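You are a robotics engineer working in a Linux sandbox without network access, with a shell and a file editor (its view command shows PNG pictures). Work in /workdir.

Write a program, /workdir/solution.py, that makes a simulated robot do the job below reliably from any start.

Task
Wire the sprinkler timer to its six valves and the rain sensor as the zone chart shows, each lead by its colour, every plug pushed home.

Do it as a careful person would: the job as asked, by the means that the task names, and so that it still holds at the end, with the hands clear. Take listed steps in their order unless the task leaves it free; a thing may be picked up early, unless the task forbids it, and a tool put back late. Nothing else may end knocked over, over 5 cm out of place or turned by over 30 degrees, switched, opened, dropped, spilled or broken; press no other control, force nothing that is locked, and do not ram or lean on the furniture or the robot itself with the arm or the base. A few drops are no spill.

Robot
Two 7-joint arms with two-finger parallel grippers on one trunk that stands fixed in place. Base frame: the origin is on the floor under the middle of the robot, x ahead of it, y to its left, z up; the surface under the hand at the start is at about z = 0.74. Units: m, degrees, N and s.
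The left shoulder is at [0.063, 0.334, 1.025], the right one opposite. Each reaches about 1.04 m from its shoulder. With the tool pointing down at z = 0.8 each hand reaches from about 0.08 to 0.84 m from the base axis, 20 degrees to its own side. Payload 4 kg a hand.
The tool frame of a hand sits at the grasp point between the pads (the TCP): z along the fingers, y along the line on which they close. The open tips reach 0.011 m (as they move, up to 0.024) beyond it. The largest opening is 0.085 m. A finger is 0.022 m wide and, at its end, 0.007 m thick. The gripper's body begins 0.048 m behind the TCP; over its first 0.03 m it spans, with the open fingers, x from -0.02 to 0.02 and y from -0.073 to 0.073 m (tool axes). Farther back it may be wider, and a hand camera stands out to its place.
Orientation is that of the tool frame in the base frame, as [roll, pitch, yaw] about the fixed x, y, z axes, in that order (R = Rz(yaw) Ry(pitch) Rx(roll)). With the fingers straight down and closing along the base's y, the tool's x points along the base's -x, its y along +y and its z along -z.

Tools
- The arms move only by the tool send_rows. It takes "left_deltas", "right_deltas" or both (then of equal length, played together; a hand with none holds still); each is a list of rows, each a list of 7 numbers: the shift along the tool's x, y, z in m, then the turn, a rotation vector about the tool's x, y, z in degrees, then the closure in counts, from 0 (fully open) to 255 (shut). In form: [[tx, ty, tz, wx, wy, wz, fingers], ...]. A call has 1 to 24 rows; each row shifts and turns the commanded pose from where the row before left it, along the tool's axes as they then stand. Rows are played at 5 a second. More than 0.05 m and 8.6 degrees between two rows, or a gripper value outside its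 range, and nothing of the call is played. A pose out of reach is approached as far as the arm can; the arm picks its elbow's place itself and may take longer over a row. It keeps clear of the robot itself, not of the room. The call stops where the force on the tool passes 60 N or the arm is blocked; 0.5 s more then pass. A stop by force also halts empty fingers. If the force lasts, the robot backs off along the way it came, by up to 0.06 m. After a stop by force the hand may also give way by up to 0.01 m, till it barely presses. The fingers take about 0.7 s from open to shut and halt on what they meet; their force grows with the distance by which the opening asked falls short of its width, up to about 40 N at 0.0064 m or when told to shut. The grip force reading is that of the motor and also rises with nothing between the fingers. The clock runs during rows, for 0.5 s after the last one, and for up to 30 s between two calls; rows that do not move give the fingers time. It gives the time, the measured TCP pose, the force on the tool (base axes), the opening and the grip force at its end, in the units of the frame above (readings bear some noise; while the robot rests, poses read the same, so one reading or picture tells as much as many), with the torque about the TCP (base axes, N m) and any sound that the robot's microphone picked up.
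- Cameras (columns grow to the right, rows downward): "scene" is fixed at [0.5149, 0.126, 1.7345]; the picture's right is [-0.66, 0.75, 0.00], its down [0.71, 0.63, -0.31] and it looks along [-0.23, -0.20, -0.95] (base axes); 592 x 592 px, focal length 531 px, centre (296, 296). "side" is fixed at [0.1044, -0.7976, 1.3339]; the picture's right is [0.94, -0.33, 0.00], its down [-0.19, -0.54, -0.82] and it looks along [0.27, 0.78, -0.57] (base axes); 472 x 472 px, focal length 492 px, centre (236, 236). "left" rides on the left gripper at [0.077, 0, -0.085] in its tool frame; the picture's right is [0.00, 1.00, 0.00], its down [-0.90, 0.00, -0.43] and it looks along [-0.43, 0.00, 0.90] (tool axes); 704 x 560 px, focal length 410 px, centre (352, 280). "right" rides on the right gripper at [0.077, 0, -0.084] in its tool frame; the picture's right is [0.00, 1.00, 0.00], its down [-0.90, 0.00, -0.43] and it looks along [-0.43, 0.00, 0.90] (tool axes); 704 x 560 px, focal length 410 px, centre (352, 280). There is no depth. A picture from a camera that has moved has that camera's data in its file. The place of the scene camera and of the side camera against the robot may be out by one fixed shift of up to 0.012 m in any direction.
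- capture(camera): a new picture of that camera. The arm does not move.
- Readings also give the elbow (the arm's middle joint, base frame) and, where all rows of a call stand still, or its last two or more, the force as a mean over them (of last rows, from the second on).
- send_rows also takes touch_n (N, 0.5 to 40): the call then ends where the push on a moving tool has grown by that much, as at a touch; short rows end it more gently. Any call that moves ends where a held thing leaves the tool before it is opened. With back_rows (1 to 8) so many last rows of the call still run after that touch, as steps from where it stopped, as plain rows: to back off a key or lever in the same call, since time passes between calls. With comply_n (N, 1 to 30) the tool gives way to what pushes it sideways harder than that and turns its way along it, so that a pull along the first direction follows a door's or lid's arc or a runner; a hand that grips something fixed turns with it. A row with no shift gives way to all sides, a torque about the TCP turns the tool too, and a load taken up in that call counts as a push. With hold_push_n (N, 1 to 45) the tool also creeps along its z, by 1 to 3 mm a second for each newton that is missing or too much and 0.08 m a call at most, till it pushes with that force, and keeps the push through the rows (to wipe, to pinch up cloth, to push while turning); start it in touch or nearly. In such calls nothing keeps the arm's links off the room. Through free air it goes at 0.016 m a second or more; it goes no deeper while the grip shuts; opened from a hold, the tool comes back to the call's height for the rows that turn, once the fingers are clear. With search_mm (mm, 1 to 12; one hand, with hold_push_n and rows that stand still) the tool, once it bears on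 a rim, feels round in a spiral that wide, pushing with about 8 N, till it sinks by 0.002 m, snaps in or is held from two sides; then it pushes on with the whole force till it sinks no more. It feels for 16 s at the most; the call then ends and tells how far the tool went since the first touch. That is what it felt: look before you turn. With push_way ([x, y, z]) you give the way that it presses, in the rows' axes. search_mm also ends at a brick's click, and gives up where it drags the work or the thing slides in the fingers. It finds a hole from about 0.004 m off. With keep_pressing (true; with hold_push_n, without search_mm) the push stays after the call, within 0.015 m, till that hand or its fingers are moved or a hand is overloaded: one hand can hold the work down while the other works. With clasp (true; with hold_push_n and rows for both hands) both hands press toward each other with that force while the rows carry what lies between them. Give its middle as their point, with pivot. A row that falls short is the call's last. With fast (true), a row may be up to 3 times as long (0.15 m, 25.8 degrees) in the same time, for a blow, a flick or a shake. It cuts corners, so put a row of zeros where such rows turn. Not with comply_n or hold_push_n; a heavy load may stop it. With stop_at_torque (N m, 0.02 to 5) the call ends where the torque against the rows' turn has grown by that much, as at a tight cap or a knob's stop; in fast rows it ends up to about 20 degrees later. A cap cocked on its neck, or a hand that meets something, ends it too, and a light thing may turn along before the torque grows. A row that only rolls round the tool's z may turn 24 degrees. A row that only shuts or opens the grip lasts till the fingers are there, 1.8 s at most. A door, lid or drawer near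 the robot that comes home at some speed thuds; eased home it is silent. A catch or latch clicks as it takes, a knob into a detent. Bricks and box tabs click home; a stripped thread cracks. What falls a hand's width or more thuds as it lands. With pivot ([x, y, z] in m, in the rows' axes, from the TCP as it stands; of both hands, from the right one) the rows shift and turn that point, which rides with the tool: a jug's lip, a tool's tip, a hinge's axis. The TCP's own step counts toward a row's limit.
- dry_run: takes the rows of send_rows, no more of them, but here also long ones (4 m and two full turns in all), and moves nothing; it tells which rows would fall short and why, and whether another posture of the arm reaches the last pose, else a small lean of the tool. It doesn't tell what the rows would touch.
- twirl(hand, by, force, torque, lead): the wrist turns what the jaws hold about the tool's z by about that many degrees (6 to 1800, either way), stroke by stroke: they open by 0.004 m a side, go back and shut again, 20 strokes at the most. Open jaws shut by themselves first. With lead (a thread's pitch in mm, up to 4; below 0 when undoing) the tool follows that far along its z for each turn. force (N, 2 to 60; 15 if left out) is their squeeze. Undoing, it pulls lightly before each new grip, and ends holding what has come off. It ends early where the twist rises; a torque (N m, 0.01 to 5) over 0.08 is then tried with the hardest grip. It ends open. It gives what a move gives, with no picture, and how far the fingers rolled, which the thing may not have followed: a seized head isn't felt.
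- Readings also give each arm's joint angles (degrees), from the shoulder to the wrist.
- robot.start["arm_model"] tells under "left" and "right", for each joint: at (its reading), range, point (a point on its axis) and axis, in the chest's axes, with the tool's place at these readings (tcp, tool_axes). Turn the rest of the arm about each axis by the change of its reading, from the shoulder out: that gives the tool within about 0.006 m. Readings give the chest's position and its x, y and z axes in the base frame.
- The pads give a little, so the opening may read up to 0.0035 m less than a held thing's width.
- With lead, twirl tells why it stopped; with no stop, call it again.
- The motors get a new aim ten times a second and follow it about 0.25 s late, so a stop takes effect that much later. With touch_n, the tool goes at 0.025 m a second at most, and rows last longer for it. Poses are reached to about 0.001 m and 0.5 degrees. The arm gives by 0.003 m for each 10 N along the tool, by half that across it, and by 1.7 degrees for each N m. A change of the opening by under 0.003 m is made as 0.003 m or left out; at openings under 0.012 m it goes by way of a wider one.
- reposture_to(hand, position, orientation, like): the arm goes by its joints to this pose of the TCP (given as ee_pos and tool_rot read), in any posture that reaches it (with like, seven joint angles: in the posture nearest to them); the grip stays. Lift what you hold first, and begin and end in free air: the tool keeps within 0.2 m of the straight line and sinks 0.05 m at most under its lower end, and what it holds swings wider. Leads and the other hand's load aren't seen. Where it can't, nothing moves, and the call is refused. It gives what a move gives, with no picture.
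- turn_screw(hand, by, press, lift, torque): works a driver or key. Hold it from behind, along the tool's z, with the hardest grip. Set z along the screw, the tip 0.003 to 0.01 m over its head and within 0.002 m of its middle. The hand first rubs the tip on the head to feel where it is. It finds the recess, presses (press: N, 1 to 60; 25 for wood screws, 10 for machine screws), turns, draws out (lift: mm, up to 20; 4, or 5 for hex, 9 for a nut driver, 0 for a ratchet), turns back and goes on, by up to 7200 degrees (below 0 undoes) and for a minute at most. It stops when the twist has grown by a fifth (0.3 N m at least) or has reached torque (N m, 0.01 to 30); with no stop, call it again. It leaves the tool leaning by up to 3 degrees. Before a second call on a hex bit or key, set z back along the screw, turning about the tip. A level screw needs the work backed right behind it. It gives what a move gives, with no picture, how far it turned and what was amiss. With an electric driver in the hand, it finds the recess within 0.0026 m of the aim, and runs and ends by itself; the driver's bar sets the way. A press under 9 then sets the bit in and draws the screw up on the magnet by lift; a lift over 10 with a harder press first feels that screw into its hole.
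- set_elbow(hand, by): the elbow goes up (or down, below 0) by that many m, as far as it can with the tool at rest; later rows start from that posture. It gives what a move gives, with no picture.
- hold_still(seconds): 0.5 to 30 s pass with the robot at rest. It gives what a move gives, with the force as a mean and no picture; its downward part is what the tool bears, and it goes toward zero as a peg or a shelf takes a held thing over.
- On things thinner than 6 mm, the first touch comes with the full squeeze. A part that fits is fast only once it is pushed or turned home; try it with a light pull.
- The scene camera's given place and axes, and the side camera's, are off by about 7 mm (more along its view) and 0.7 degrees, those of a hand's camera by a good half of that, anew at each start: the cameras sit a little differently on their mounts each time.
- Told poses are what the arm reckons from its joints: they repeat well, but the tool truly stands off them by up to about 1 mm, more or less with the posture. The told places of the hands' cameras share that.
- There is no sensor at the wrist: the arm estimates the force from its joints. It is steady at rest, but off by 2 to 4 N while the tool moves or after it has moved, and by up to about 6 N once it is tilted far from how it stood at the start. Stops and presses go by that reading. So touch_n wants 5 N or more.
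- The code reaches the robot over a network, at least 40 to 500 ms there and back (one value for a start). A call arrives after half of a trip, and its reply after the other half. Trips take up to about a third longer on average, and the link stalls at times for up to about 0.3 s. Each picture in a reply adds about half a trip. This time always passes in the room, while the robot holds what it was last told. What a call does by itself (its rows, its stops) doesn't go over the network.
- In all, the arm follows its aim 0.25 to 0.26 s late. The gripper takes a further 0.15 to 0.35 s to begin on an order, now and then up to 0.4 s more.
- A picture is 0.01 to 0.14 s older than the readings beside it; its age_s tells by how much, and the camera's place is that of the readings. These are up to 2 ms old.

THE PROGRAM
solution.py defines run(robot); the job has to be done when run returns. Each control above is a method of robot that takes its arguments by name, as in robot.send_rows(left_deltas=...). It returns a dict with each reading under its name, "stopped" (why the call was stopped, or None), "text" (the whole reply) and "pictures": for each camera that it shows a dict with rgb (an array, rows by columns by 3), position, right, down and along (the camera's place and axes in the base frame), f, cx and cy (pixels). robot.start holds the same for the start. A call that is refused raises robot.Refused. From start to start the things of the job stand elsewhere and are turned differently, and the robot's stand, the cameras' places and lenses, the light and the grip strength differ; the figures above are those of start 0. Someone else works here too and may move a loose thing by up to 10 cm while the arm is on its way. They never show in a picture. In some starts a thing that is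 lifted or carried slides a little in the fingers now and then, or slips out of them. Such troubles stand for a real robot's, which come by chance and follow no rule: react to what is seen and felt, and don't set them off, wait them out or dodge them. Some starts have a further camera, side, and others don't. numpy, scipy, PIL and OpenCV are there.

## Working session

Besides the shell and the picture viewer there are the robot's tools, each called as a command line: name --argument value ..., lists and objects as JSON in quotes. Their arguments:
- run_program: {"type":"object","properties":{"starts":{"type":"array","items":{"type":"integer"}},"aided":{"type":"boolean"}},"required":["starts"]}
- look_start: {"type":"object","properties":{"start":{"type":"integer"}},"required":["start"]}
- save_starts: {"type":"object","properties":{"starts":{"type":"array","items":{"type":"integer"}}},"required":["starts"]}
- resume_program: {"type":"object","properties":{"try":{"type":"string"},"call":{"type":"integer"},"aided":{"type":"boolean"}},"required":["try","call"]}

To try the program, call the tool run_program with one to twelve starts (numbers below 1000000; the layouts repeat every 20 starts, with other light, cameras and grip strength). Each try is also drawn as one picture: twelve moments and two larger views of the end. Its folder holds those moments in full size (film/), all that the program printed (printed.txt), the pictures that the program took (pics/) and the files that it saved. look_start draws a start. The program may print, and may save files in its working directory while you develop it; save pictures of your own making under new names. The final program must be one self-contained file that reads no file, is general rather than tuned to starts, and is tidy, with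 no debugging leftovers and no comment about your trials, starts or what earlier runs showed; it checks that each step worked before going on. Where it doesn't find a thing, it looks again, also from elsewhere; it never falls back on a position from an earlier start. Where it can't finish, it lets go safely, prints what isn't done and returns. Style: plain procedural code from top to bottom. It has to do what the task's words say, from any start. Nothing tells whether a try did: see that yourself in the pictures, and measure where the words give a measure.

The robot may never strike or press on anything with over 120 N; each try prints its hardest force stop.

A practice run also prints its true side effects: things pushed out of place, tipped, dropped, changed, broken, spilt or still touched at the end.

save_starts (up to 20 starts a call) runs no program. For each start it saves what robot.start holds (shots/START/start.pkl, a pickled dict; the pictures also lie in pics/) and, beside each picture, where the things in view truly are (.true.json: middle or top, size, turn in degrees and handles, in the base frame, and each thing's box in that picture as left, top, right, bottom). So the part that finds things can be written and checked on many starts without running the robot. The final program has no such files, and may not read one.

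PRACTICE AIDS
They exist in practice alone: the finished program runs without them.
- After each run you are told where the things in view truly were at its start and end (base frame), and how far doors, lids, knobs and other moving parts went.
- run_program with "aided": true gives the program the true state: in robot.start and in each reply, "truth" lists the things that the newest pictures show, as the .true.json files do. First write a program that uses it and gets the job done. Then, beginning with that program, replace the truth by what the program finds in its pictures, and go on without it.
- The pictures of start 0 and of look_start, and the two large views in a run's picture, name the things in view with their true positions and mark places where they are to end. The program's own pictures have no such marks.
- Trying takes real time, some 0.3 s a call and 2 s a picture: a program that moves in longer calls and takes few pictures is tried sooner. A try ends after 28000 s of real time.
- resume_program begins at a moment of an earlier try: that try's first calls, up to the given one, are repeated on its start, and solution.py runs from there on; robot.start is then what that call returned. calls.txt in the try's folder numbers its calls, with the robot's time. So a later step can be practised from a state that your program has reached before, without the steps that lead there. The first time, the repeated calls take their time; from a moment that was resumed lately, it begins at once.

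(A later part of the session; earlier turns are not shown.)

```bash
cd /workdir; cat src/p3_board.py src/p4_colour.py
```

```text
# ---------------------------------------------------------------- the board

def socket_points(board):
    """The seven timer ports, then the seven valve sockets, each row from left to right."""
    x, y, z, yaw = board
    ahead, left = heading(yaw), heading(yaw + 90)
    steps = np.arange(3, -4, -1)[:, None]
    ports = ahead * ROW_GAP / 2 + steps * PORT_PITCH * left + PORT_HEIGHT * Z
    valves = -ahead * ROW_GAP / 2 + steps * VALVE_PITCH * left + VALVE_HEIGHT * Z
    return np.vstack([ports, valves]) + [x, y, z]


def hole_score(view, grid):
    """How much darker each grid point is than the darkest part of a small ring round it."""
    step = grid[1, 0, 0] - grid[0, 0, 0]
    light = cv2.GaussianBlur(sample(view, view["light"], grid), (0, 0), 0.0008 / step)
    reach = round(0.0055 / step)
    ring = np.zeros((2 * reach + 1,) * 2, np.uint8)
    cv2.circle(ring, (reach, reach), reach, 1)
    around = cv2.erode(light, ring)
    return np.maximum(around - light, 0) / (around + 30)


def find_board(view):
    """The board's rough place [x, y, z, yaw] from the pattern of its holes, or None."""
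    place, ray = sight(view, view["centre"])
    middle = place + ray * (TABLE_Z - place[2]) / ray[2]
    maps = []
    for height in (PORT_HEIGHT, VALVE_HEIGHT):
        grid = level_grid(middle + height * Z, 0.36, 0.001)
        score = np.minimum(hole_score(view, grid) / 0.3, 1)
        maps.append(cv2.GaussianBlur(cv2.dilate(score, np.ones((9, 9))), (0, 0), 2)[::2, ::2])
    best, board = 6.0, None
    for yaw in np.arange(-45, 46):
        shifts = np.round(socket_points([0, 0, 0, yaw])[:, :2] / 0.002).astype(int)
        total = sum(np.roll(maps[i // 7], -shift, axis=(0, 1)) for i, shift in enumerate(shifts))
        i, j = np.unravel_index(total.argmax(), total.shape)
        if total[i, j] > best:
            best, board = total[i, j], np.array([*grid[2 * i, 2 * j, :2], TABLE_Z, yaw])
    return board


def find_hole(view, guess, radius):
    """The pixel at which a socket's hole is seen near the guessed place, or None."""
    grid = level_grid(guess, radius + 0.007, 0.0005)
    score = hole_score(view, grid)
    score[np.linalg.norm(grid - guess, axis=2) > radius] = 0
    if score.max() < 0.25:
        return None
    peak = grid[np.unravel_index(score.argmax(), score.shape)]
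    weight = np.maximum(score - score.max() / 2, 0) * (np.linalg.norm(grid - peak, axis=2) < 0.004)
    return project(view, (grid * weight[..., None]).sum(axis=(0, 1)) / weight.sum())


def fit_board(views, board):
    """Fit the board, both camera mounts and the small offset between the arms to the holes seen in the views."""
    def unpack(values):
        mounts = {"left": values[:6], "right": values[6:12]}
        common, offset = values[12:16] * [1, 1, 1, 100], np.append(values[16:], [0, 0])
        return mounts, {hand: board + common + SIDE[hand] * offset for hand in HANDS}

    def misfit(values):
        mounts, boards = unpack(values)
        points = {hand: socket_points(boards[hand]) for hand in HANDS}
        errors = [project(view, points[view["hand"]][i], mounts[view["hand"]]) - pixel for view, i, pixel in seen]
        return np.concatenate(errors + [values[:12] / 0.008, values[[14, 16, 17]] / 0.0005])

    values = np.zeros(18)
    for radius in (0.013, 0.006, 0.003):
        boards = unpack(values)[1]
        seen = [(view, i, find_hole(view, point, radius))
                for view in views for i, point in enumerate(socket_points(boards[view["hand"]]))]
        seen = [entry for entry in seen if entry[2] is not None]
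        if min(sum(view["hand"] == hand for view, _, _ in seen) for hand in HANDS) < 20:
            return False
        values = least_squares(misfit, values, loss="soft_l1", f_scale=0.7, x_scale=0.001).x
        state["mount"], state["board"] = unpack(values)
    return np.median(np.abs(misfit(values))) < 1


def timer_face(view, board, margin, step):
    """The print on the timer's top, seen from straight above, with a margin round it."""
    ahead = np.arange(-round((0.036 + margin) / step), round((0.036 + margin) / step) + 1) * step
    across = np.arange(-round((0.13 + margin) / step), round((0.13 + margin) / step) + 1) * step
    middle = socket_points(board)[3] + 0.0075 * heading(board[3])
    points = middle + ahead[:, None, None] * heading(board[3]) + across[:, None] * heading(board[3] + 90)
    shade = np.log(sample(view, view["light"], points) + 20)
    detail = cv2.GaussianBlur(shade, (0, 0), 0.001 / step) - cv2.GaussianBlur(shade, (0, 0), 0.004 / step)
    return np.clip(detail, -0.15, 0.15)


def learn_face(views):
    """Keep the timer's print, coarse and fine, as most of the views show it."""
    faces = {step: [timer_face(view, state["board"][view["hand"]], 0, step) for view in views]
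             for step in (COARSE, FINE)}
    state["face"] = {step: np.median(faces[step], axis=0) for step in faces}


def follow_board(view):
    """Find the timer's print again in a new view and update the board's place; False if it is not seen."""
    board = state["board"][view["hand"]]
    for reach, step, angles in ((0.15, COARSE, np.arange(-30, 31, 1.5)), (0.004, FINE, np.arange(-1.2, 1.3, 0.2))):
        known = state["face"][step]
        turned = [board + [0, 0, 0, angle] for angle in angles]
        scores = np.array([cv2.matchTemplate(timer_face(view, guess, reach, step), known, cv2.TM_CCORR)
                           for guess in turned]) / np.sum(known ** 2)
        k, i, j = np.unravel_index(scores.argmax(), scores.shape)
        board = turned[k] + np.append(turn(Z, turned[k][3]) @ [i * step - reach, j * step - reach, 0], 0)
    dbg("FOLLOW", scores.max(), (board - state["board"][view["hand"]]) * [1000, 1000, 1000, 1])
    if scores.max() < 0.35:
        return False
    change = board - state["board"][view["hand"]]
    if np.hypot(*change[:2]) > 0.0022 or abs(change[3]) > 0.7:
        state["board"] = {hand: state["board"][hand] + change for hand in HANDS}
    return True


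# ---------------------------------------------------------------- colours and the chart

def chroma(rgb, hand):
    """White-balanced colours as complex numbers: the angle is the hue, the length the saturation."""
    hue, saturation, _ = cv2.split(cv2.cvtColor(np.float32(rgb / state["white"][hand]), cv2.COLOR_RGB2HSV))
    return saturation * np.exp(1j * np.radians(hue))


def read_caps(views):
    """Balance each camera on the timer's white top, then take the colours of the seven valve caps."""
    ring = np.array([heading(angle) for angle in range(0, 360, 15)])
    tops, caps = {hand: [] for hand in HANDS}, []
    for view in views:
        points = socket_points(state["board"][view["hand"]])[:, None]
        tops[view["hand"]].extend(sample(view, view["rgb"], points[:7] + 0.006 * ring).reshape(-1, 3))
        caps.append(np.median(sample(view, view["rgb"], points[7:] + 0.009 * ring), axis=1))
    state["white"] = {}
    for hand in HANDS:
        top = np.array([rgb for rgb in tops[hand] if rgb.min() > 40])
        top = top[top.max(axis=1) <= max(248, np.percentile(top.max(axis=1), 10))]
        state["white"][hand] = 255 * np.median(top / top.max(axis=1, keepdims=True), axis=0)
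    colours = np.concatenate([chroma(cap[None], view["hand"]) for cap, view in zip(caps, views)])
    least_glare = np.take_along_axis(colours, np.argsort(np.abs(colours), axis=0)[len(views) // 2:], axis=0)
    colours = np.median(least_glare.real, axis=0) + 1j * np.median(least_glare.imag, axis=0)
    state["colours"] = np.where(np.abs(colours) < 0.2, 0, colours)


def is_white(valve):
    return state["colours"][valve] == 0


def likeness(view, valve):
    """For each pixel, from 0 to 1: is its colour nearer to this valve's cap than to other caps and the background?"""
    def distance(samples):
        return np.abs(palette[:, None] - np.ravel(samples)).min(axis=1)

    colours = chroma(cv2.GaussianBlur(view["rgb"], (0, 0), 0.7), view["hand"])
    index = np.int32(np.round(50 + 50 * colours.real) * 101 + np.round(50 + 50 * colours.imag))
    palette = (np.arange(-50, 51)[:, None] + 1j * np.arange(-50, 51)).ravel() / 50
    shades = np.outer(state["colours"], np.linspace(0.65, 1.4, 13))
    own = distance(shades[valve])
    lit = np.clip((view["light"] - 25) / 15, 0, 1)
    common = palette[(np.bincount(index[lit > 0], minlength=len(palette)) > 0.002 * index.size)
                     & (own > (0.2 if is_white(valve) else 0.06))]
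    rivals = distance(np.concatenate([np.delete(shades, valve, axis=0).ravel(), common]))
    if is_white(valve):
        lit = np.clip((view["light"] / np.percentile(view["light"], 75) - 0.6) / 0.2, 0, 1)
    return np.float32(np.clip(0.5 + (rivals - own) / 0.1, 0, 1)[index] * lit)


def find_bars(view, valve):
    """Middle and direction, in pixels, of each bar in this valve's colour behind the board."""
    mask = cv2.morphologyEx(np.uint8(likeness(view, valve) > 0.4), cv2.MORPH_OPEN, np.ones((4, 4)))
    board = state["board"][view["hand"]]
    bars = []
    for outline in cv2.findContours(mask, cv2.RETR_EXTERNAL, cv2.CHAIN_APPROX_NONE)[0]:
        middle, size, angle = cv2.minAreaRect(outline)
        place, ray = sight(view, middle)
        behind = (place + ray * (TABLE_Z - place[2]) / min(ray[2], -0.01) - board[:3]) @ heading(board[3])
        if max(size) > max(40, 3.5 * min(size)) and behind > ROW_GAP:
            bars.append((middle, angle + 90 * (size[1] > size[0])))
    return bars


def read_chart(view):
    """For the ports from left to right, the valve whose colour the chart shows in that row; None if unclear."""
    whites = [valve for valve in range(7) if is_white(valve)]
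    options = {valve: find_bars(view, valve) for valve in range(7) if valve not in whites}
    if len(whites) > 1 or not all(options.values()):
        return None
    centre = np.median([np.mean([middle for middle, _ in bars], axis=0) for bars in options.values()], axis=0)
    bars = {valve: min(options[valve], key=lambda bar: np.linalg.norm(bar[0] - centre)) for valve in options}
    angles = np.array([angle for _, angle in bars.values()])
    slant = np.angle(np.exp(2j * np.radians(angles)).sum()) / 2
    down = np.array([-np.sin(slant), np.cos(slant)])
    down *= -np.sign(down @ (Z @ view["axes"])[:2])
    order = sorted(bars, key=lambda valve: down @ bars[valve][0])
    gaps = np.diff([down @ bars[valve][0] for valve in order])
    gaps = gaps / np.median(gaps)
    wide = np.flatnonzero(gaps > 1.5)
    if np.abs(wrap(2 * (angles - np.degrees(slant)))).max() > 20 or np.abs(gaps - gaps.round().clip(1, 2)).max() > 0.3:
        return None
    if len(wide) > len(whites):
        return None
    white_row = wide[0] + 1 if len(wide) else len(order)
    return order[:white_row] + whites + order[white_row:]
```

```bash
cd /workdir; cat src/p5_plug.py src/p6_grip.py
```

```text
# ---------------------------------------------------------------- finding plugs

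def plug_pattern():
    """Points of a plug's outline as (along the pin, across, weight): inside counts for, outside against."""
    inside = [(a, b) for a in (-10, -6, -2, 2, 6, 10) for b in (-4.5, 0, 4.5)]
    inside += [(a, 0) for a in (-15, -19, -23, -27, -31)]
    outside = [(a, b) for a in (-9, -3, 3, 9) for b in (-11, 11)]
    outside += [(a, b) for a in (-26, -21, -17, 17, 21) for b in (-6.5, 6.5)] + [(28, -2), (28, 2)]
    return np.array([(a / 1000, b / 1000, 1 / len(inside)) for a, b in inside]
                    + [(a / 1000, b / 1000, -1 / len(outside)) for a, b in outside])


def match_at(view, points):
    return map_coordinates(view["match"], np.moveaxis(project(view, points), -1, 0)[::-1], order=1)


def plug_score(view, centres, pin):
    """For each centre, up to 1, how well a plug there with its pin along this direction fits the view."""
    along, across, weight = plug_pattern().T
    sideways = np.cross(pin, centres - view["place"])
    sideways /= np.linalg.norm(sideways, axis=1, keepdims=True)
    points = centres[:, None] + along[:, None] * pin + across[:, None] * sideways[:, None]
    return match_at(view, points) @ weight


def mark_colour(view, valve, distance):
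    """The view with a map of how well each pixel matches a lead's colour, blurred by 1 mm at this distance."""
    return dict(view, match=cv2.GaussianBlur(likeness(view, valve), (0, 0), 0.001 * view["f"] / distance))


def mark_changes(view, before):
    """The view with maps of how much each pixel's brightness, and its tint, differ from an earlier picture."""
    now, then = (np.log(cv2.GaussianBlur(each["rgb"], (0, 0), 1) + 15) for each in (view, before))
    change = now - then - np.median(now - then, axis=(0, 1))
    maps = (np.abs(change).max(axis=2) - 0.04) / 0.1, (np.ptp(change, axis=2) - 0.08) / 0.15
    return [dict(view, match=cv2.GaussianBlur(np.clip(each, 0, 1), (0, 0), 1.5)) for each in maps]


def box_grid(middle, half, step):
    ticks = [np.arange(-round(reach / step), round(reach / step) + 1) * step for reach in half]
    return middle + np.stack(np.meshgrid(*ticks, indexing="ij"), axis=-1).reshape(-1, 3)


def best_plug(views, centres, pins):
    """Score, centre and pin direction of the candidate that fits all the views best."""
    for view in views:
        centres = centres[match_at(view, centres) > 0.5]
    if not len(centres):
        return 0, None, None
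    scores = np.array([np.mean([plug_score(view, centres, pin) for view in views], axis=0) for pin in pins])
    i, j = np.unravel_index(scores.argmax(), scores.shape)
    return scores[i, j], centres[j], pins[i]


def cable_score(view, centre, pin):
    """Up to 1, how well a thin line of the lead's colour runs on from the back of a lying plug."""
    best = 0
    for bend in range(-12, 13):
        ways = np.array([turn(Z, bend * step) @ -pin for step in range(12)])
        line = centre - 0.022 * pin - 0.003 * Z + np.cumsum(0.004 * ways, axis=0)
        beside = 0.006 * np.cross(Z, ways)
        flanks = np.maximum(match_at(view, line + beside), match_at(view, line - beside))
        best = max(best, np.mean(match_at(view, line) - flanks))
    return best


def clear_of_board(view, points):
    """For each point on the table: does the camera see it past the board and the plugs that stand in it?"""
    board = state["board"][view["hand"]]
    clear = np.ones(len(points), bool)
    for height in (LYING_HEIGHT, PORT_HEIGHT + SEATED_HEIGHT, VALVE_HEIGHT + SEATED_HEIGHT):
        share = (height - LYING_HEIGHT) / (view["place"][2] - board[2] - LYING_HEIGHT)
        local = (points + share * (view["place"] - points) - board[:3]) @ turn(Z, board[3])
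        clear &= (np.abs(local[:, 0]) > ROW_GAP / 2 + 0.02) | (np.abs(local[:, 1]) > 3 * VALVE_PITCH + 0.015)
    return clear


def lying_plugs(view, middle, half):
    """The plugs that lie within a level rectangle in this view, best first, as (score, centre, pin direction)."""
    centres = box_grid(middle, (*half, 0), 0.002)
    centres = centres[clear_of_board(view, centres)]
    for step in (X, -X, Y, -Y):
        centres = centres[match_at(view, centres + 0.003 * step) > 0.5]
    if not len(centres):
        return []
    pins = np.array([heading(angle) for angle in range(0, 360, 10)])
    scores = np.array([plug_score(view, centres, pin) for pin in pins])
    found = []
    while scores.max() > 0.55 and len(found) < 12:
        i, j = np.unravel_index(scores.argmax(), scores.shape)
        near = np.linalg.norm(centres - centres[j], axis=1) < 0.014
        options = []
        for pin in (pins[i], -pins[i]):
            score, centre, pin = best_plug([view], box_grid(centres[j], (0.004, 0.004, 0), 0.001),
                                           [turn(Z, angle) @ pin for angle in range(-12, 13, 3)])
            options.append(((2 * score + cable_score(view, centre, pin)) / 3, centre, pin))
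        found.append(max(options, key=lambda option: option[0]))
        scores[:, near] = 0
    return sorted([plug for plug in found if plug[0] > 0.6], key=lambda plug: -plug[0])[:2]


def hanging_plug(view, before, valve, guess, ahead):
    """Where a plug hangs, near the guess and in the upright plane along ahead; None if it is not seen there."""
    centres = guess + box_grid(0, (0.05, 0, 0.03), 0.001) @ frame(Z, ahead).T
    pins = [unit(lean * ahead - Z) for lean in (-0.15, -0.07, 0, 0.07, 0.15)]
    marks = mark_changes(view, before) + [mark_colour(view, valve, 0.2)]
    score, centre, pin, marked = max(((*best_plug([each], centres, pins), each) for each in marks),
                                     key=lambda fit: fit[0])
    dbg("DANGLE", score, centre, None if centre is None else (centre - guess) @ frame(Z, ahead) * 1000)
    if score < 0.75:
        return None
    near = centres[np.linalg.norm(centres - centre, axis=1) < 0.005]
    return np.average(near, axis=0, weights=np.maximum(plug_score(marked, near, pin) - score + 0.1, 0))


# ---------------------------------------------------------------- grips and meeting places

def pick_grip(centre, pin, approach):
    """The tool pose that holds a plug crosswise by its front half, with the camera on the cable's side."""
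    return centre + 0.014 * pin - 0.0185 * approach, frame(approach, -pin)


def catch_grip(centre, pin, approach):
    """The same, but deeper between the fingers and with the camera on the pin's side."""
    return centre + 0.014 * pin - 0.005 * approach, frame(approach, pin)


def rear_grip(centre, pin, camera_side):
    """The tool pose that holds a plug by its rear half, pin first, as for pushing it in."""
    return centre - 0.021 * pin, frame(pin, camera_side)


def shifted(tool_pose, shift):
    return tool_pose[0] + shift, tool_pose[1]


def backed(tool_pose, distance):
    return shifted(tool_pose, -distance * tool_pose[1][:, 2])


def arm_line(hand, place, axes):
    """Points along an arm from its foot to its hand, or None where the pose is out of comfortable reach."""
    angles = posture(hand, place, axes)
    if angles is None or angles[3] > 135:
        return None
    corners = [*arm_chain(hand, angles)[2][[0, 1, 3, 5]], place - 0.2 * axes[:, 2]]
    return np.concatenate([np.linspace(a, b, 8) for a, b in zip(corners, corners[1:])])


def clearance(poses):
    lines = [arm_line(hand, *poses[hand]) for hand in HANDS]
    if any(line is None for line in lines):
        return 0
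    return np.linalg.norm(lines[0][:, None] - lines[1], axis=2).min()


def lying_grip(hand, centre, pin):
    """The least lean with which a hand reaches a lying plug, and the tool pose; the pose is None if there is none."""
    outward = centre - state["start"]["arm_model"][hand]["point"][1]
    for lean in sorted(range(-18, 19, 3), key=abs):
        grip = pick_grip(centre + 0.0003 * abs(lean) * Z, pin, turn(np.cross(Z, outward), lean) @ -Z)
        if posture(hand, *grip) is not None:
            return abs(lean), grip
    return 90, None


def crosswise(feeder, ahead, pin=-Z):
    """The direction in which the feeding hand points when the other one faces this way."""
    return SIDE[feeder] * unit(np.cross(pin, ahead))


def side_meeting(feeder, far_plug):
    """Where, beside the board, the first plug changes hands: its place and pin, and the way the taker faces."""
    taker, side, board = OTHER[feeder], SIDE[feeder], state["board"][feeder]
    roomy = np.array([0.5, board[1] + 0.25 * side, 0])
    for share in np.linspace(0, 1, 11):
        for angle in range(-10, 51, 5):
            ahead = heading(side * angle)
            across = crosswise(feeder, ahead)
            pin = turn(np.cross(ahead, Z), 55) @ -Z
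            centre = ((1 - share) * (far_plug + HANG_BEHIND * ahead) + share * roomy) * [1, 1, 0] + 0.895 * Z
            taking = rear_grip(centre, pin, ahead)
            catching = catch_grip(centre - HANG_BEHIND * ahead, -Z, across)
            lifting = shifted(taking, HANG_LIFT * Z)
            stages = [(pick_grip(centre, pin, across), taking), (catching, lifting),
                      (shifted(catching, 0.1 * Z), lifting), (backed(catching, 0.11), lifting)]
            if (side * (centre - board[:3])[1] > 0.2
                    and all(clearance({feeder: a, taker: b}) > 0.21 for a, b in stages)):
                dbg("MEET", share, angle, centre)
                return centre, pin, ahead
    return None


def high_meeting(feeder, port):
    """The same for the second plug: above the plugged leads, leaning so that both hands come from above."""
    ahead = heading(-15 * SIDE[feeder])
    across = crosswise(feeder, ahead)
    centre = (port - 0.11 * ahead - 0.04 * across) * [1, 1, 0] + 1.02 * Z
    return centre, turn(np.cross(Z, across), 40) @ -Z, ahead
```

```bash
cd /workdir; sed -n 1,330p src/p7_steps.py
```

```text
# ---------------------------------------------------------------- looking round

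def rise(robot, hand, height):
    place, axes = pose(hand)
    return place[2] > height - 0.01 or move(robot, {hand: (np.append(place[:2], height), axes)}, 0.15)


def park(robot, hand):
    rise(robot, hand, 1.03)
    rest = np.array([0.42, 0.36 * SIDE[hand], 1.08])
    return np.linalg.norm(pose(hand)[0] - rest) < 0.01 or swing(robot, hand, rest, frame(-Z, X))


def survey(robot, target, distance):
    """Find the board near a target, measure it and both cameras, and take the colours of the valve caps."""
    state["mount"] = {hand: np.zeros(6) for hand in HANDS}
    park(robot, "right")
    first = look_at(robot, "left", target, 0.42, 180, 25)
    board = find_board(first) if first else None
    if board is None:
        return False
    views = [first]
    for hand in HANDS:
        park(robot, OTHER[hand])
        for azimuth, tilt in ((-90, 25), (0, 25), (90, 25), (180, 45)):
            view = look_at(robot, hand, board[:3] + 0.06 * Z, distance, azimuth, tilt)
            views += [view] if view else []
    if not fit_board(views, board):
        return False
    learn_face(views)
    read_caps(views)
    dbg("BOARD", state["board"], state["mount"])
    return True


def find_chart(robot):
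    """The valve for each port as the chart behind the board shows it, or None."""
    for hand in reversed(HANDS):
        park(robot, OTHER[hand])
        for aside, distance, tilt in ((0, 0.42, 50), (0.08, 0.46, 55), (-0.08, 0.46, 45), (0, 0.52, 60), (0, 0.36, 40)):
            view = look_at(robot, hand, state["board"][hand][:3] + [0.26, aside, 0.11], distance, 180, tilt)
            chart = view and read_chart(view)
            dbg("CHART", chart)
            if chart:
                return chart
    return None


def overview(robot, hand, spot=(0, 0.3, 0.26)):
    """A picture of the table on this hand's side of the board, from a spot given as (ahead, outward, up)."""
    rise(robot, hand, 1.0)
    swing(robot, hand, state["board"][hand][:3] + np.multiply(spot, [1, SIDE[hand], 1]), frame(-Z, SIDE[hand] * Y))
    set_fingers(robot, hand, NARROW)
    return look(robot, hand)


def plugs_beside(view, valve):
    """The plugs in this valve's colour that an overview shows on its side of the board."""
    middle = state["board"][view["hand"]][:3] + [0, 0.27 * SIDE[view["hand"]], LYING_HEIGHT]
    return lying_plugs(mark_colour(view, valve, 0.35), middle, (0.22, 0.28))


def plan_leads(robot, chart):
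    """The leads in working order: side by side, from far to near, each picked up by the hand on its side."""
    seen = {}
    for hand in HANDS:
        park(robot, OTHER[hand])
        view = overview(robot, hand)
        seen[hand] = [plugs_beside(view, valve) for valve in range(7)]
    leads = []
    for port, valve in enumerate(chart):
        feeder = max(HANDS, key=lambda hand: sum(plug[0] for plug in seen[hand][valve]))
        dbg("PLAN", valve, feeder, {hand: [round(float(plug[0]), 2) for plug in seen[hand][valve]] for hand in HANDS})
        leads.append({"port": port, "valve": valve, "feeder": feeder, "taker": OTHER[feeder], "plugged": [],
                      "distance": max((plug[1][0] for plug in seen[feeder][valve]), default=0)})
    return sorted(leads, key=lambda lead: (SIDE[lead["feeder"]], -lead["distance"]))


# ---------------------------------------------------------------- pushing a plug home

def socket_of(lead, end):
    """The mouth of the lead's port or valve socket."""
    return socket_points(state["board"][lead["taker"]])[lead["port"] if end == "port" else 7 + lead["valve"]]


def aim_offsets():
    """Offsets in tool axes that cover the ground round a socket, likeliest first."""
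    lattice = [0.003 * np.array([i + j / 2, 0.8 * j, 0]) for i in range(-4, 5) for j in range(-2, 3)]
    return sorted(lattice, key=lambda offset: np.hypot(offset[0], 1.3 * offset[1]))[:21]


def press(robot, hand, lowest, firm_below=0):
    """Press down in short, yielding steps till the plug snaps home or sinks no more, then ease off.

    Below the height firm_below, the press goes on up to its full force even where the plug has stopped."""
    step = {hand + "_deltas": [[0, 0, 0.002, 0, 0, 0, SHUT]], "comply_n": 3}
    idle, trace, home = state["reading"][hand + "_contact_force"][2], [], False
    aimed = height = pose(hand)[0][2]
    while has_plug(hand) and height > lowest:
        push = note(robot.send_rows(**step))[hand + "_contact_force"][2] - idle
        aimed, height = aimed - 0.002, pose(hand)[0][2]
        stalled = any(3 < old < push - 7 and then - height < 0.00007 * (push - old) for then, old in trace)
        trace.append((height, push))
        if home or push > 50 or state["reading"]["stopped"]:
            home = home or heard("snap")
            break
        home = heard("snap")
        if stalled and height > firm_below and not home:
            break
    if not state["reading"]["stopped"]:
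        note(robot.send_rows(**{hand + "_deltas": [[0, 0, float(aimed - height), 0, 0, 0, SHUT]]}))
    return home


def shed_leads(robot, hand, pitch):
    """Take the plug round its socket, just above the rim, so that any lead caught under it slips off."""
    angles = np.radians(np.arange(0, 541, 30))
    ring = np.column_stack([np.cos(angles), np.sin(angles)]) * [0.016, min(0.016, pitch - 0.027)]
    shifts = np.diff(np.vstack([[0, 0], ring, [0, 0]]), axis=0)
    rows = [[*map(float, shift), 0, 0, 0, 0, SHUT] for shift in shifts]
    note(robot.send_rows(**{hand + "_deltas": rows}, touch_n=12))


def seat(robot, hand, place, axes, pitch, attempt):
    """Feel the height of a socket's rim with the pin, clear the way, find the hole and push the plug home."""
    move(robot, {hand: (place + 0.007 * (-1) ** attempt * axes[:, 1] + 0.02 * Z, axes)}, 0.05)
    if press(robot, hand, place[2] - 0.012):
        return True
    rim = pose(hand)[0][2]
    dbg("RIM", (rim - place[2]) * 1000)
    if rim < place[2]:
        return False
    for count, offset in enumerate(aim_offsets()):
        aim = np.append((place + axes @ offset)[:2], rim + 0.0012), axes
        move(robot, {hand: shifted(pose(hand), 0.002 * Z)}, 0.04)
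        move(robot, {hand: aim}, 0.04)
        if count == 0:
            shed_leads(robot, hand, pitch)
            move(robot, {hand: aim}, 0.04)
        dbg("AIM", offset * 1000, (pose(hand)[0] - aim[0]) * 1000, count == 0 and look(robot, hand) and "")
        home = press(robot, hand, rim - 0.02, rim - 0.0015 if attempt >= 2 else 0)
        dbg("SEAT", home, (pose(hand)[0] - place) @ axes * 1000, "depth", (rim - pose(hand)[0][2]) * 1000)
        if home or not has_plug(hand) or pose(hand)[0][2] < rim - 0.0015:
            return home
    return False


def insert(robot, lead, end, ahead):
    """The taker pushes its plug home in the lead's port or valve, lets go and rises."""
    taker, pitch = lead["taker"], {"port": PORT_PITCH, "valve": VALVE_PITCH}[end]
    place, axes = rear_grip(socket_of(lead, end) + SEATED_HEIGHT * Z, -Z, ahead)
    move(robot, {taker: (place + 0.05 * Z, axes)}, 0.1)
    for attempt in range(3):
        if has_plug(taker) and seat(robot, taker, place, axes, pitch, attempt):
            lead["plugged"].append(end)
            set_fingers(robot, taker, NARROW)
            move(robot, {taker: shifted(pose(taker), 0.04 * Z)}, 0.06)
            break
        move(robot, {taker: (np.append(pose(taker)[0][:2], place[2] + 0.022), axes)}, 0.04)
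    move(robot, {taker: (np.append(place[:2], 1.0), axes)}, 0.15)
    return end in lead["plugged"]


# ---------------------------------------------------------------- the steps for one lead

def hanging_poses(lead):
    """The poses in which the taker holds the lead up and the feeder holds its hanging plug."""
    centre, pin, ahead = lead["meeting"]
    across = crosswise(lead["feeder"], ahead)
    hanging = centre - HANG_BEHIND * ahead - 0.011 * Z + 0.002 * across
    return hanging, {lead["taker"]: shifted(rear_grip(centre, pin, ahead), HANG_LIFT * Z),
                     lead["feeder"]: catch_grip(hanging, -Z, across)}


def let_go(robot, lead):
    """Lay whatever the hands hold on the table beside the board, and open them."""
    feeder, board = lead["feeder"], state["board"][lead["feeder"]]
    if all(map(holds, HANDS)):
        move(robot, hanging_poses(lead)[1], 0.1)
        set_fingers(robot, feeder, HALF_OPEN)
        move(robot, {feeder: backed(pose(feeder), 0.11)}, 0.1)
    for hand in sorted(HANDS, key=holds):
        if holds(hand):
            side = np.sign((socket_of(lead, "port") - board[:3])[1]) if lead["plugged"] else SIDE[feeder]
            spot = board[:3] + 0.24 * heading(board[3] + 90 * side)
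            place, axes = pose(hand)
            upright = frame(-Z, np.cross(axes[:, 1], -Z))
            park(robot, OTHER[hand])
            move(robot, {hand: (np.append(spot[:2], max(place[2], 0.92)), upright)}, 0.1)
            move(robot, {hand: (spot + 0.04 * Z, upright)}, 0.05, touch_n=10)
        if state["fingers"][hand] == SHUT:
            set_fingers(robot, hand, NARROW)
            move(robot, {hand: backed(pose(hand), 0.06)}, 0.1)
    return True


def find_lead(robot, lead):
    """The lead's lying plugs, looked for from several spots and on both sides of the board."""
    for feeder in (lead["feeder"], lead["taker"]):
        park(robot, OTHER[feeder])
        for spot in ((0, 0.3, 0.26), (0.08, 0.2, 0.3), (-0.08, 0.22, 0.3), (0, 0.42, 0.32), (-0.08, 0.08, 0.32)):
            plugs = plugs_beside(overview(robot, feeder, spot), lead["valve"])
            dbg("PLUGS", plugs)
            if plugs:
                lead.update(feeder=feeder, taker=OTHER[feeder])
                return plugs
    return []


def pick(robot, lead):
    """The feeder finds the lead and lifts a plug crosswise, while the taker comes near."""
    let_go(robot, lead)
    plugs = find_lead(robot, lead)
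    if not plugs:
        return False
    feeder, taker, side = lead["feeder"], lead["taker"], SIDE[lead["feeder"]]
    plugs.sort(key=lambda plug: lying_grip(feeder, *plug[1:])[0] + plug[1][0])
    _, centre, pin = plugs[0]
    grip = lying_grip(feeder, centre, pin)[1]
    lead["meeting"] = (high_meeting(feeder, socket_of(lead, "port")) if lead["plugged"]
                       else side_meeting(feeder, plugs[-1][1]))
    if grip is None or lead["meeting"] is None:
        return False
    move(robot, {feeder: shifted(grip, 0.12 * Z + 0.07 * side * np.cross(Z, pin))})
    if not lead["plugged"]:
        swing(robot, taker, *shifted(rear_grip(*lead["meeting"]), -0.24 * side * Y + 0.14 * Z))
    views = [mark_colour(look(robot, feeder), lead["valve"], 0.22)]
    move(robot, {feeder: shifted(grip, 0.07 * Z)})
    views.append(mark_colour(look(robot, feeder), lead["valve"], 0.2))
    plugs = lying_plugs(views[1], centre, (0.016, 0.016))
    if not plugs:
        return False
    _, centre, pin = plugs[0]
    score, found, _ = best_plug(views, box_grid(centre, (0.008, 0.008, 0.014), 0.001), [pin])
    dbg("NEAR", plugs[0], "STEREO", score, (found - centre) * 1000)
    grip = lying_grip(feeder, found if score > 0.7 and abs(found[2] - centre[2]) > 0.0055 else centre, pin)[1]
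    if grip is None:
        return False
    move(robot, {feeder: shifted(grip, 0.018 * Z)})
    move(robot, {feeder: grip}, 0.03, touch_n=14)
    set_fingers(robot, feeder, SHUT)
    if not has_plug(feeder):
        set_fingers(robot, feeder, NARROW)
        return False
    move(robot, {feeder: shifted(pose(feeder), 0.125 * Z - 0.02 * pin)}, 0.12)
    dbg(look(robot, feeder) and "")
    return has_plug(feeder)


def hand_over(robot, lead, centre, pin, ahead):
    """The taker grips the feeder's plug from behind; then the feeder lets go and draws back."""
    feeder, taker = lead["feeder"], lead["taker"]
    grip = shifted(rear_grip(centre, pin, ahead), (state["board"][taker] - state["board"][feeder])[:3])
    state["fingers"][taker] = HALF_OPEN
    move(robot, {taker: backed(grip, 0.06)})
    if not has_plug(feeder):
        return False
    move(robot, {taker: grip}, 0.06)
    set_fingers(robot, taker, SHUT)
    if not has_plug(taker):
        set_fingers(robot, taker, HALF_OPEN)
        move(robot, {taker: backed(grip, 0.06)}, 0.06)
        return False
    set_fingers(robot, feeder, NARROW)
    move(robot, {feeder: backed(pose(feeder), 0.11)}, 0.12)
    dbg(look(robot, taker) and "")
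    if lead["plugged"]:
        move(robot, {feeder: shifted(pose(feeder), 0.14 * SIDE[feeder] * Y)})
    return has_plug(taker)


def first_handover(robot, lead):
    """The plug that the feeder has picked up changes hands."""
    centre, pin, ahead = lead["meeting"]
    if lead["plugged"]:
        rise(robot, lead["feeder"], centre[2] - 0.04)
    move(robot, {lead["feeder"]: pick_grip(centre, pin, crosswise(lead["feeder"], ahead, pin))}, 0.12)
    move(robot, {lead["taker"]: shifted(backed(rear_grip(centre, pin, ahead), 0.06), 0.09 * Z)})
    return hand_over(robot, lead, centre, pin, ahead)


def catch(robot, lead):
    """The taker lifts the lead till its other plug hangs free, and the feeder takes that plug crosswise."""
    feeder, taker, ahead = lead["feeder"], lead["taker"], lead["meeting"][2]
    guess, poses = hanging_poses(lead)
    watching, top = shifted(backed(poses[feeder], 0.11), 0.075 * Z), poses[taker]
    state["fingers"][feeder] = OPEN
    if np.linalg.norm((pose(taker)[0] - top[0])[:2]) > 0.03:
        rise(robot, taker, top[0][2])
        move(robot, {taker: top, feeder: watching}, 0.1)
    move(robot, {feeder: watching})
    move(robot, {taker: shifted(top, -0.155 * Z)}, 0.06)
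    before = look(robot, feeder)
    move(robot, {taker: shifted(top, -0.098 * Z)}, 0.005)
    move(robot, {taker: top}, 0.05)
    found = hanging_plug(look(robot, feeder), before, lead["valve"], guess, ahead)
    if found is None or not has_plug(taker):
        return False
    grip = shifted(poses[feeder], found - guess - 0.001 * Z)
    move(robot, {feeder: backed(grip, 0.06)}, 0.1)
    move(robot, {feeder: grip}, 0.08)
    set_fingers(robot, feeder, SHUT)
    dbg(look(robot, feeder) and "")
    if not has_plug(feeder):
        set_fingers(robot, feeder, OPEN)
        move(robot, {feeder: backed(grip, 0.11)}, 0.1)
    return has_plug(feeder)


def sight_board(robot, lead, end, ahead, others):
    """The taker looks down at the timer from over a socket, from further spots if need be."""
    height = {"port": 0.252, "valve": 0.182}[end]
    for aside, tilt in ((0, 12), (0.04, 20), (-0.04, 20)):
        over = socket_of(lead, end) + height * Z + aside * np.cross(Z, ahead)
        move(robot, {lead["taker"]: rear_grip(over, turn(np.cross(ahead, Z), tilt) @ -Z, ahead), **others}, 0.1)
        if follow_board(look(robot, lead["taker"])):
            return True
    return False


def plug_port(robot, lead):
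    """Both hands carry the lead over the board, and the taker pushes its plug into the timer."""
    feeder, taker = lead["feeder"], lead["taker"]
    centre, pin, ahead = lead["high"] = high_meeting(feeder, socket_of(lead, "port"))
    holding = catch_grip(centre, pin, crosswise(feeder, ahead, pin))
    place, axes = pose(feeder)
    if place[2] < holding[0][2] - 0.05:
        move(robot, {feeder: (np.append(place[:2], holding[0][2]), turn(axes[:, 1], 40) @ axes)}, 0.1)
    if not sight_board(robot, lead, "port", ahead, {feeder: shifted(holding, -0.02 * ahead)}):
```

```bash
cd /workdir; sed -n 331,800p src/p7_steps.py; cat src/dbg.py src/res.py
```

```text
        return False
    centre, pin, ahead = lead["high"] = high_meeting(feeder, socket_of(lead, "port"))
    move(robot, {taker: rear_grip(socket_of(lead, "port") + 0.122 * Z, -Z, ahead),
                 feeder: catch_grip(centre, pin, crosswise(feeder, ahead, pin))}, 0.1)
    return has_plug(feeder) and has_plug(taker) and insert(robot, lead, "port", ahead)


def second_handover(robot, lead):
    """The plug that the feeder has caught changes hands."""
    centre, pin, ahead = lead["high"]
    taker, across = lead["taker"], crosswise(lead["feeder"], ahead)
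    state["fingers"][taker] = NARROW
    move(robot, {taker: rear_grip(socket_of(lead, "port") + 0.06 * across + 0.312 * Z, pin - Z, ahead)})
    move(robot, {taker: backed(rear_grip(centre, pin, ahead), 0.11)})
    return hand_over(robot, lead, centre, pin, ahead)


def plug_valve(robot, lead):
    ahead = heading(state["board"][lead["taker"]][3])
    return sight_board(robot, lead, "valve", ahead, {}) and insert(robot, lead, "valve", ahead)


def next_step(lead, last):
    """What to do next, going by what the hands hold and what is plugged in."""
    feeding, taking = has_plug(lead["feeder"]), has_plug(lead["taker"])
    if taking:
        return plug_valve if lead["plugged"] else plug_port if feeding else catch
    if feeding and last in (pick, first_handover):
        return first_handover
    if feeding and last in (plug_port, second_handover):
        return second_handover
    return pick


def wire(robot, lead):
    """Plug in both ends of one lead, going on from whatever state a failed step leaves."""
    step, failed = None, []
    while len(lead["plugged"]) < 2 and len(failed) < 6:
        step = pick if failed[-2:] == [step, step] else next_step(lead, step)
        dbg("--", step.__name__)
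        if not step(robot, lead):
            dbg("FAILED", step.__name__)
            failed.append(step)
    let_go(robot, lead)


# ---------------------------------------------------------------- the job

def inspect(robot, leads):
    """Look at the board from both sides, and count no end as plugged in whose socket is seen to be empty."""
    park(robot, "right")
    for azimuth in (0, 180):
        view = look_at(robot, "left", state["board"]["left"][:3] + 0.08 * Z, 0.38, azimuth, 25)
        if view and follow_board(view):
            for lead in leads:
                lead["plugged"] = [end for end in lead["plugged"]
                                   if find_hole(view, socket_of(lead, end), 0.002) is None]


def run(robot):
    robot = Spy(robot)  # dbg
    state.update(start=robot.start, reading=robot.start, fingers={hand: OPEN for hand in HANDS})
    chart = None
    for x, y, distance in ((0.43, 0, 0.31), (0.45, 0.15, 0.34), (0.45, -0.15, 0.29), (0.55, 0, 0.32)):
        chart = chart or survey(robot, np.array([x, y, 0.8]), distance) and find_chart(robot)
    if chart:
        leads = plan_leads(robot, chart)
        for lead in leads:
            state["colour"] = COL[lead["valve"]]  # dbg
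            dbg("==== LEAD", state["colour"])
            wire(robot, lead)
        state["colour"] = None  # dbg
        inspect(robot, leads)
        for lead in leads:
            for end in sorted({"port", "valve"} - set(lead["plugged"])):
                print(f"Not done: the lead for port {lead['port'] + 1} is not plugged in at its {end}.")
    else:
        print("Not done: the timer and its zone chart could not be made out, so no lead is wired.")
    for hand in HANDS:
        park(robot, hand)
    dbg((" " * 100 + "\n") * 40)

np.set_printoptions(precision=4, suppress=True, linewidth=200)
class Spy:
    def __init__(self, robot):
        self.robot, self.start, self.Refused, self.n = robot, robot.start, robot.Refused, 0
    def __getattr__(self, name):
        def call(**kw):
            try:
                r = getattr(self.robot, name)(**kw)
            except self.Refused as e:
                print('   REFUSED', name, str(e)[:200], {k: np.round(v, 2) if k != 'hand' else v for k, v in kw.items() if 'deltas' not in k}); raise
            self.n += 1
            if name == 'capture':
                print(f'  #{self.n} capture', kw['camera'])
                if 'truth' in r and state.get('colour'):
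                    ts = [t for t in r['truth'] if t['name'] == state['colour'] + ' plug']
                    rel = [(h[0], np.round((t['centre'] - pose(h)[0]) @ pose(h)[1] * 1000).tolist()) for t in ts for h in HANDS if state['fingers'][h] == SHUT and np.linalg.norm(t['centre'] - pose(h)[0]) < 0.05]
                    print('        T', [(t['centre'], t.get('tilt')) for t in ts], 'INHAND', rel)
                return r
            hs = [kw['hand']] if 'hand' in kw else [h for h in HANDS if h + '_deltas' in kw]
            ex = [l[:140] for l in r['text'].split('\n') if not l.startswith(('left_', 'right_', 'chest', 'time_s')) and 'joints allow' not in l]
            for h in hs:
                print(f'  #{self.n} {r["time_s"]} {name[:4]} {h[0]}', r[h + '_ee_pos'], [round(v) for v in r[h + '_tool_rot']], 'F', r[h + '_contact_force'], 'w', r[h + '_width'], 'q', [round(v) for v in r[h + '_joint angles']], ex or '')
            return r
        return call

COL=['red','green','yellow','blue','orange','purple','white']
def dbg(*a): print(*[np.round(x,4) if isinstance(x,(float,np.floating)) else x for x in a])


def restore(robot, s):
    import pickle
    state.update(pickle.load(open(f'/workdir/tmp/st_{s}.pkl','rb')))
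    r = robot.hold_still(seconds=0.5); state['reading'] = r
    state['fingers'] = {h: SHUT if r[h+'_width'] < 0.016 else int(round(np.interp(r[h+'_width'], [0.0265, 0.052, 0.085], [175, 100, 0]))) for h in HANDS}
    return Spy(robot)
COL=['red','green','yellow','blue','orange','purple','white']
def mklead(name, feeder, plugged=()):
    v=COL.index(name); state['colour']=name
    return dict(port=[1,4,0,5,2,3,6].index(v), valve=v, feeder=feeder, taker=OTHER[feeder], plugged=list(plugged))
def pad(): print((' '*100+'\n')*40)
```

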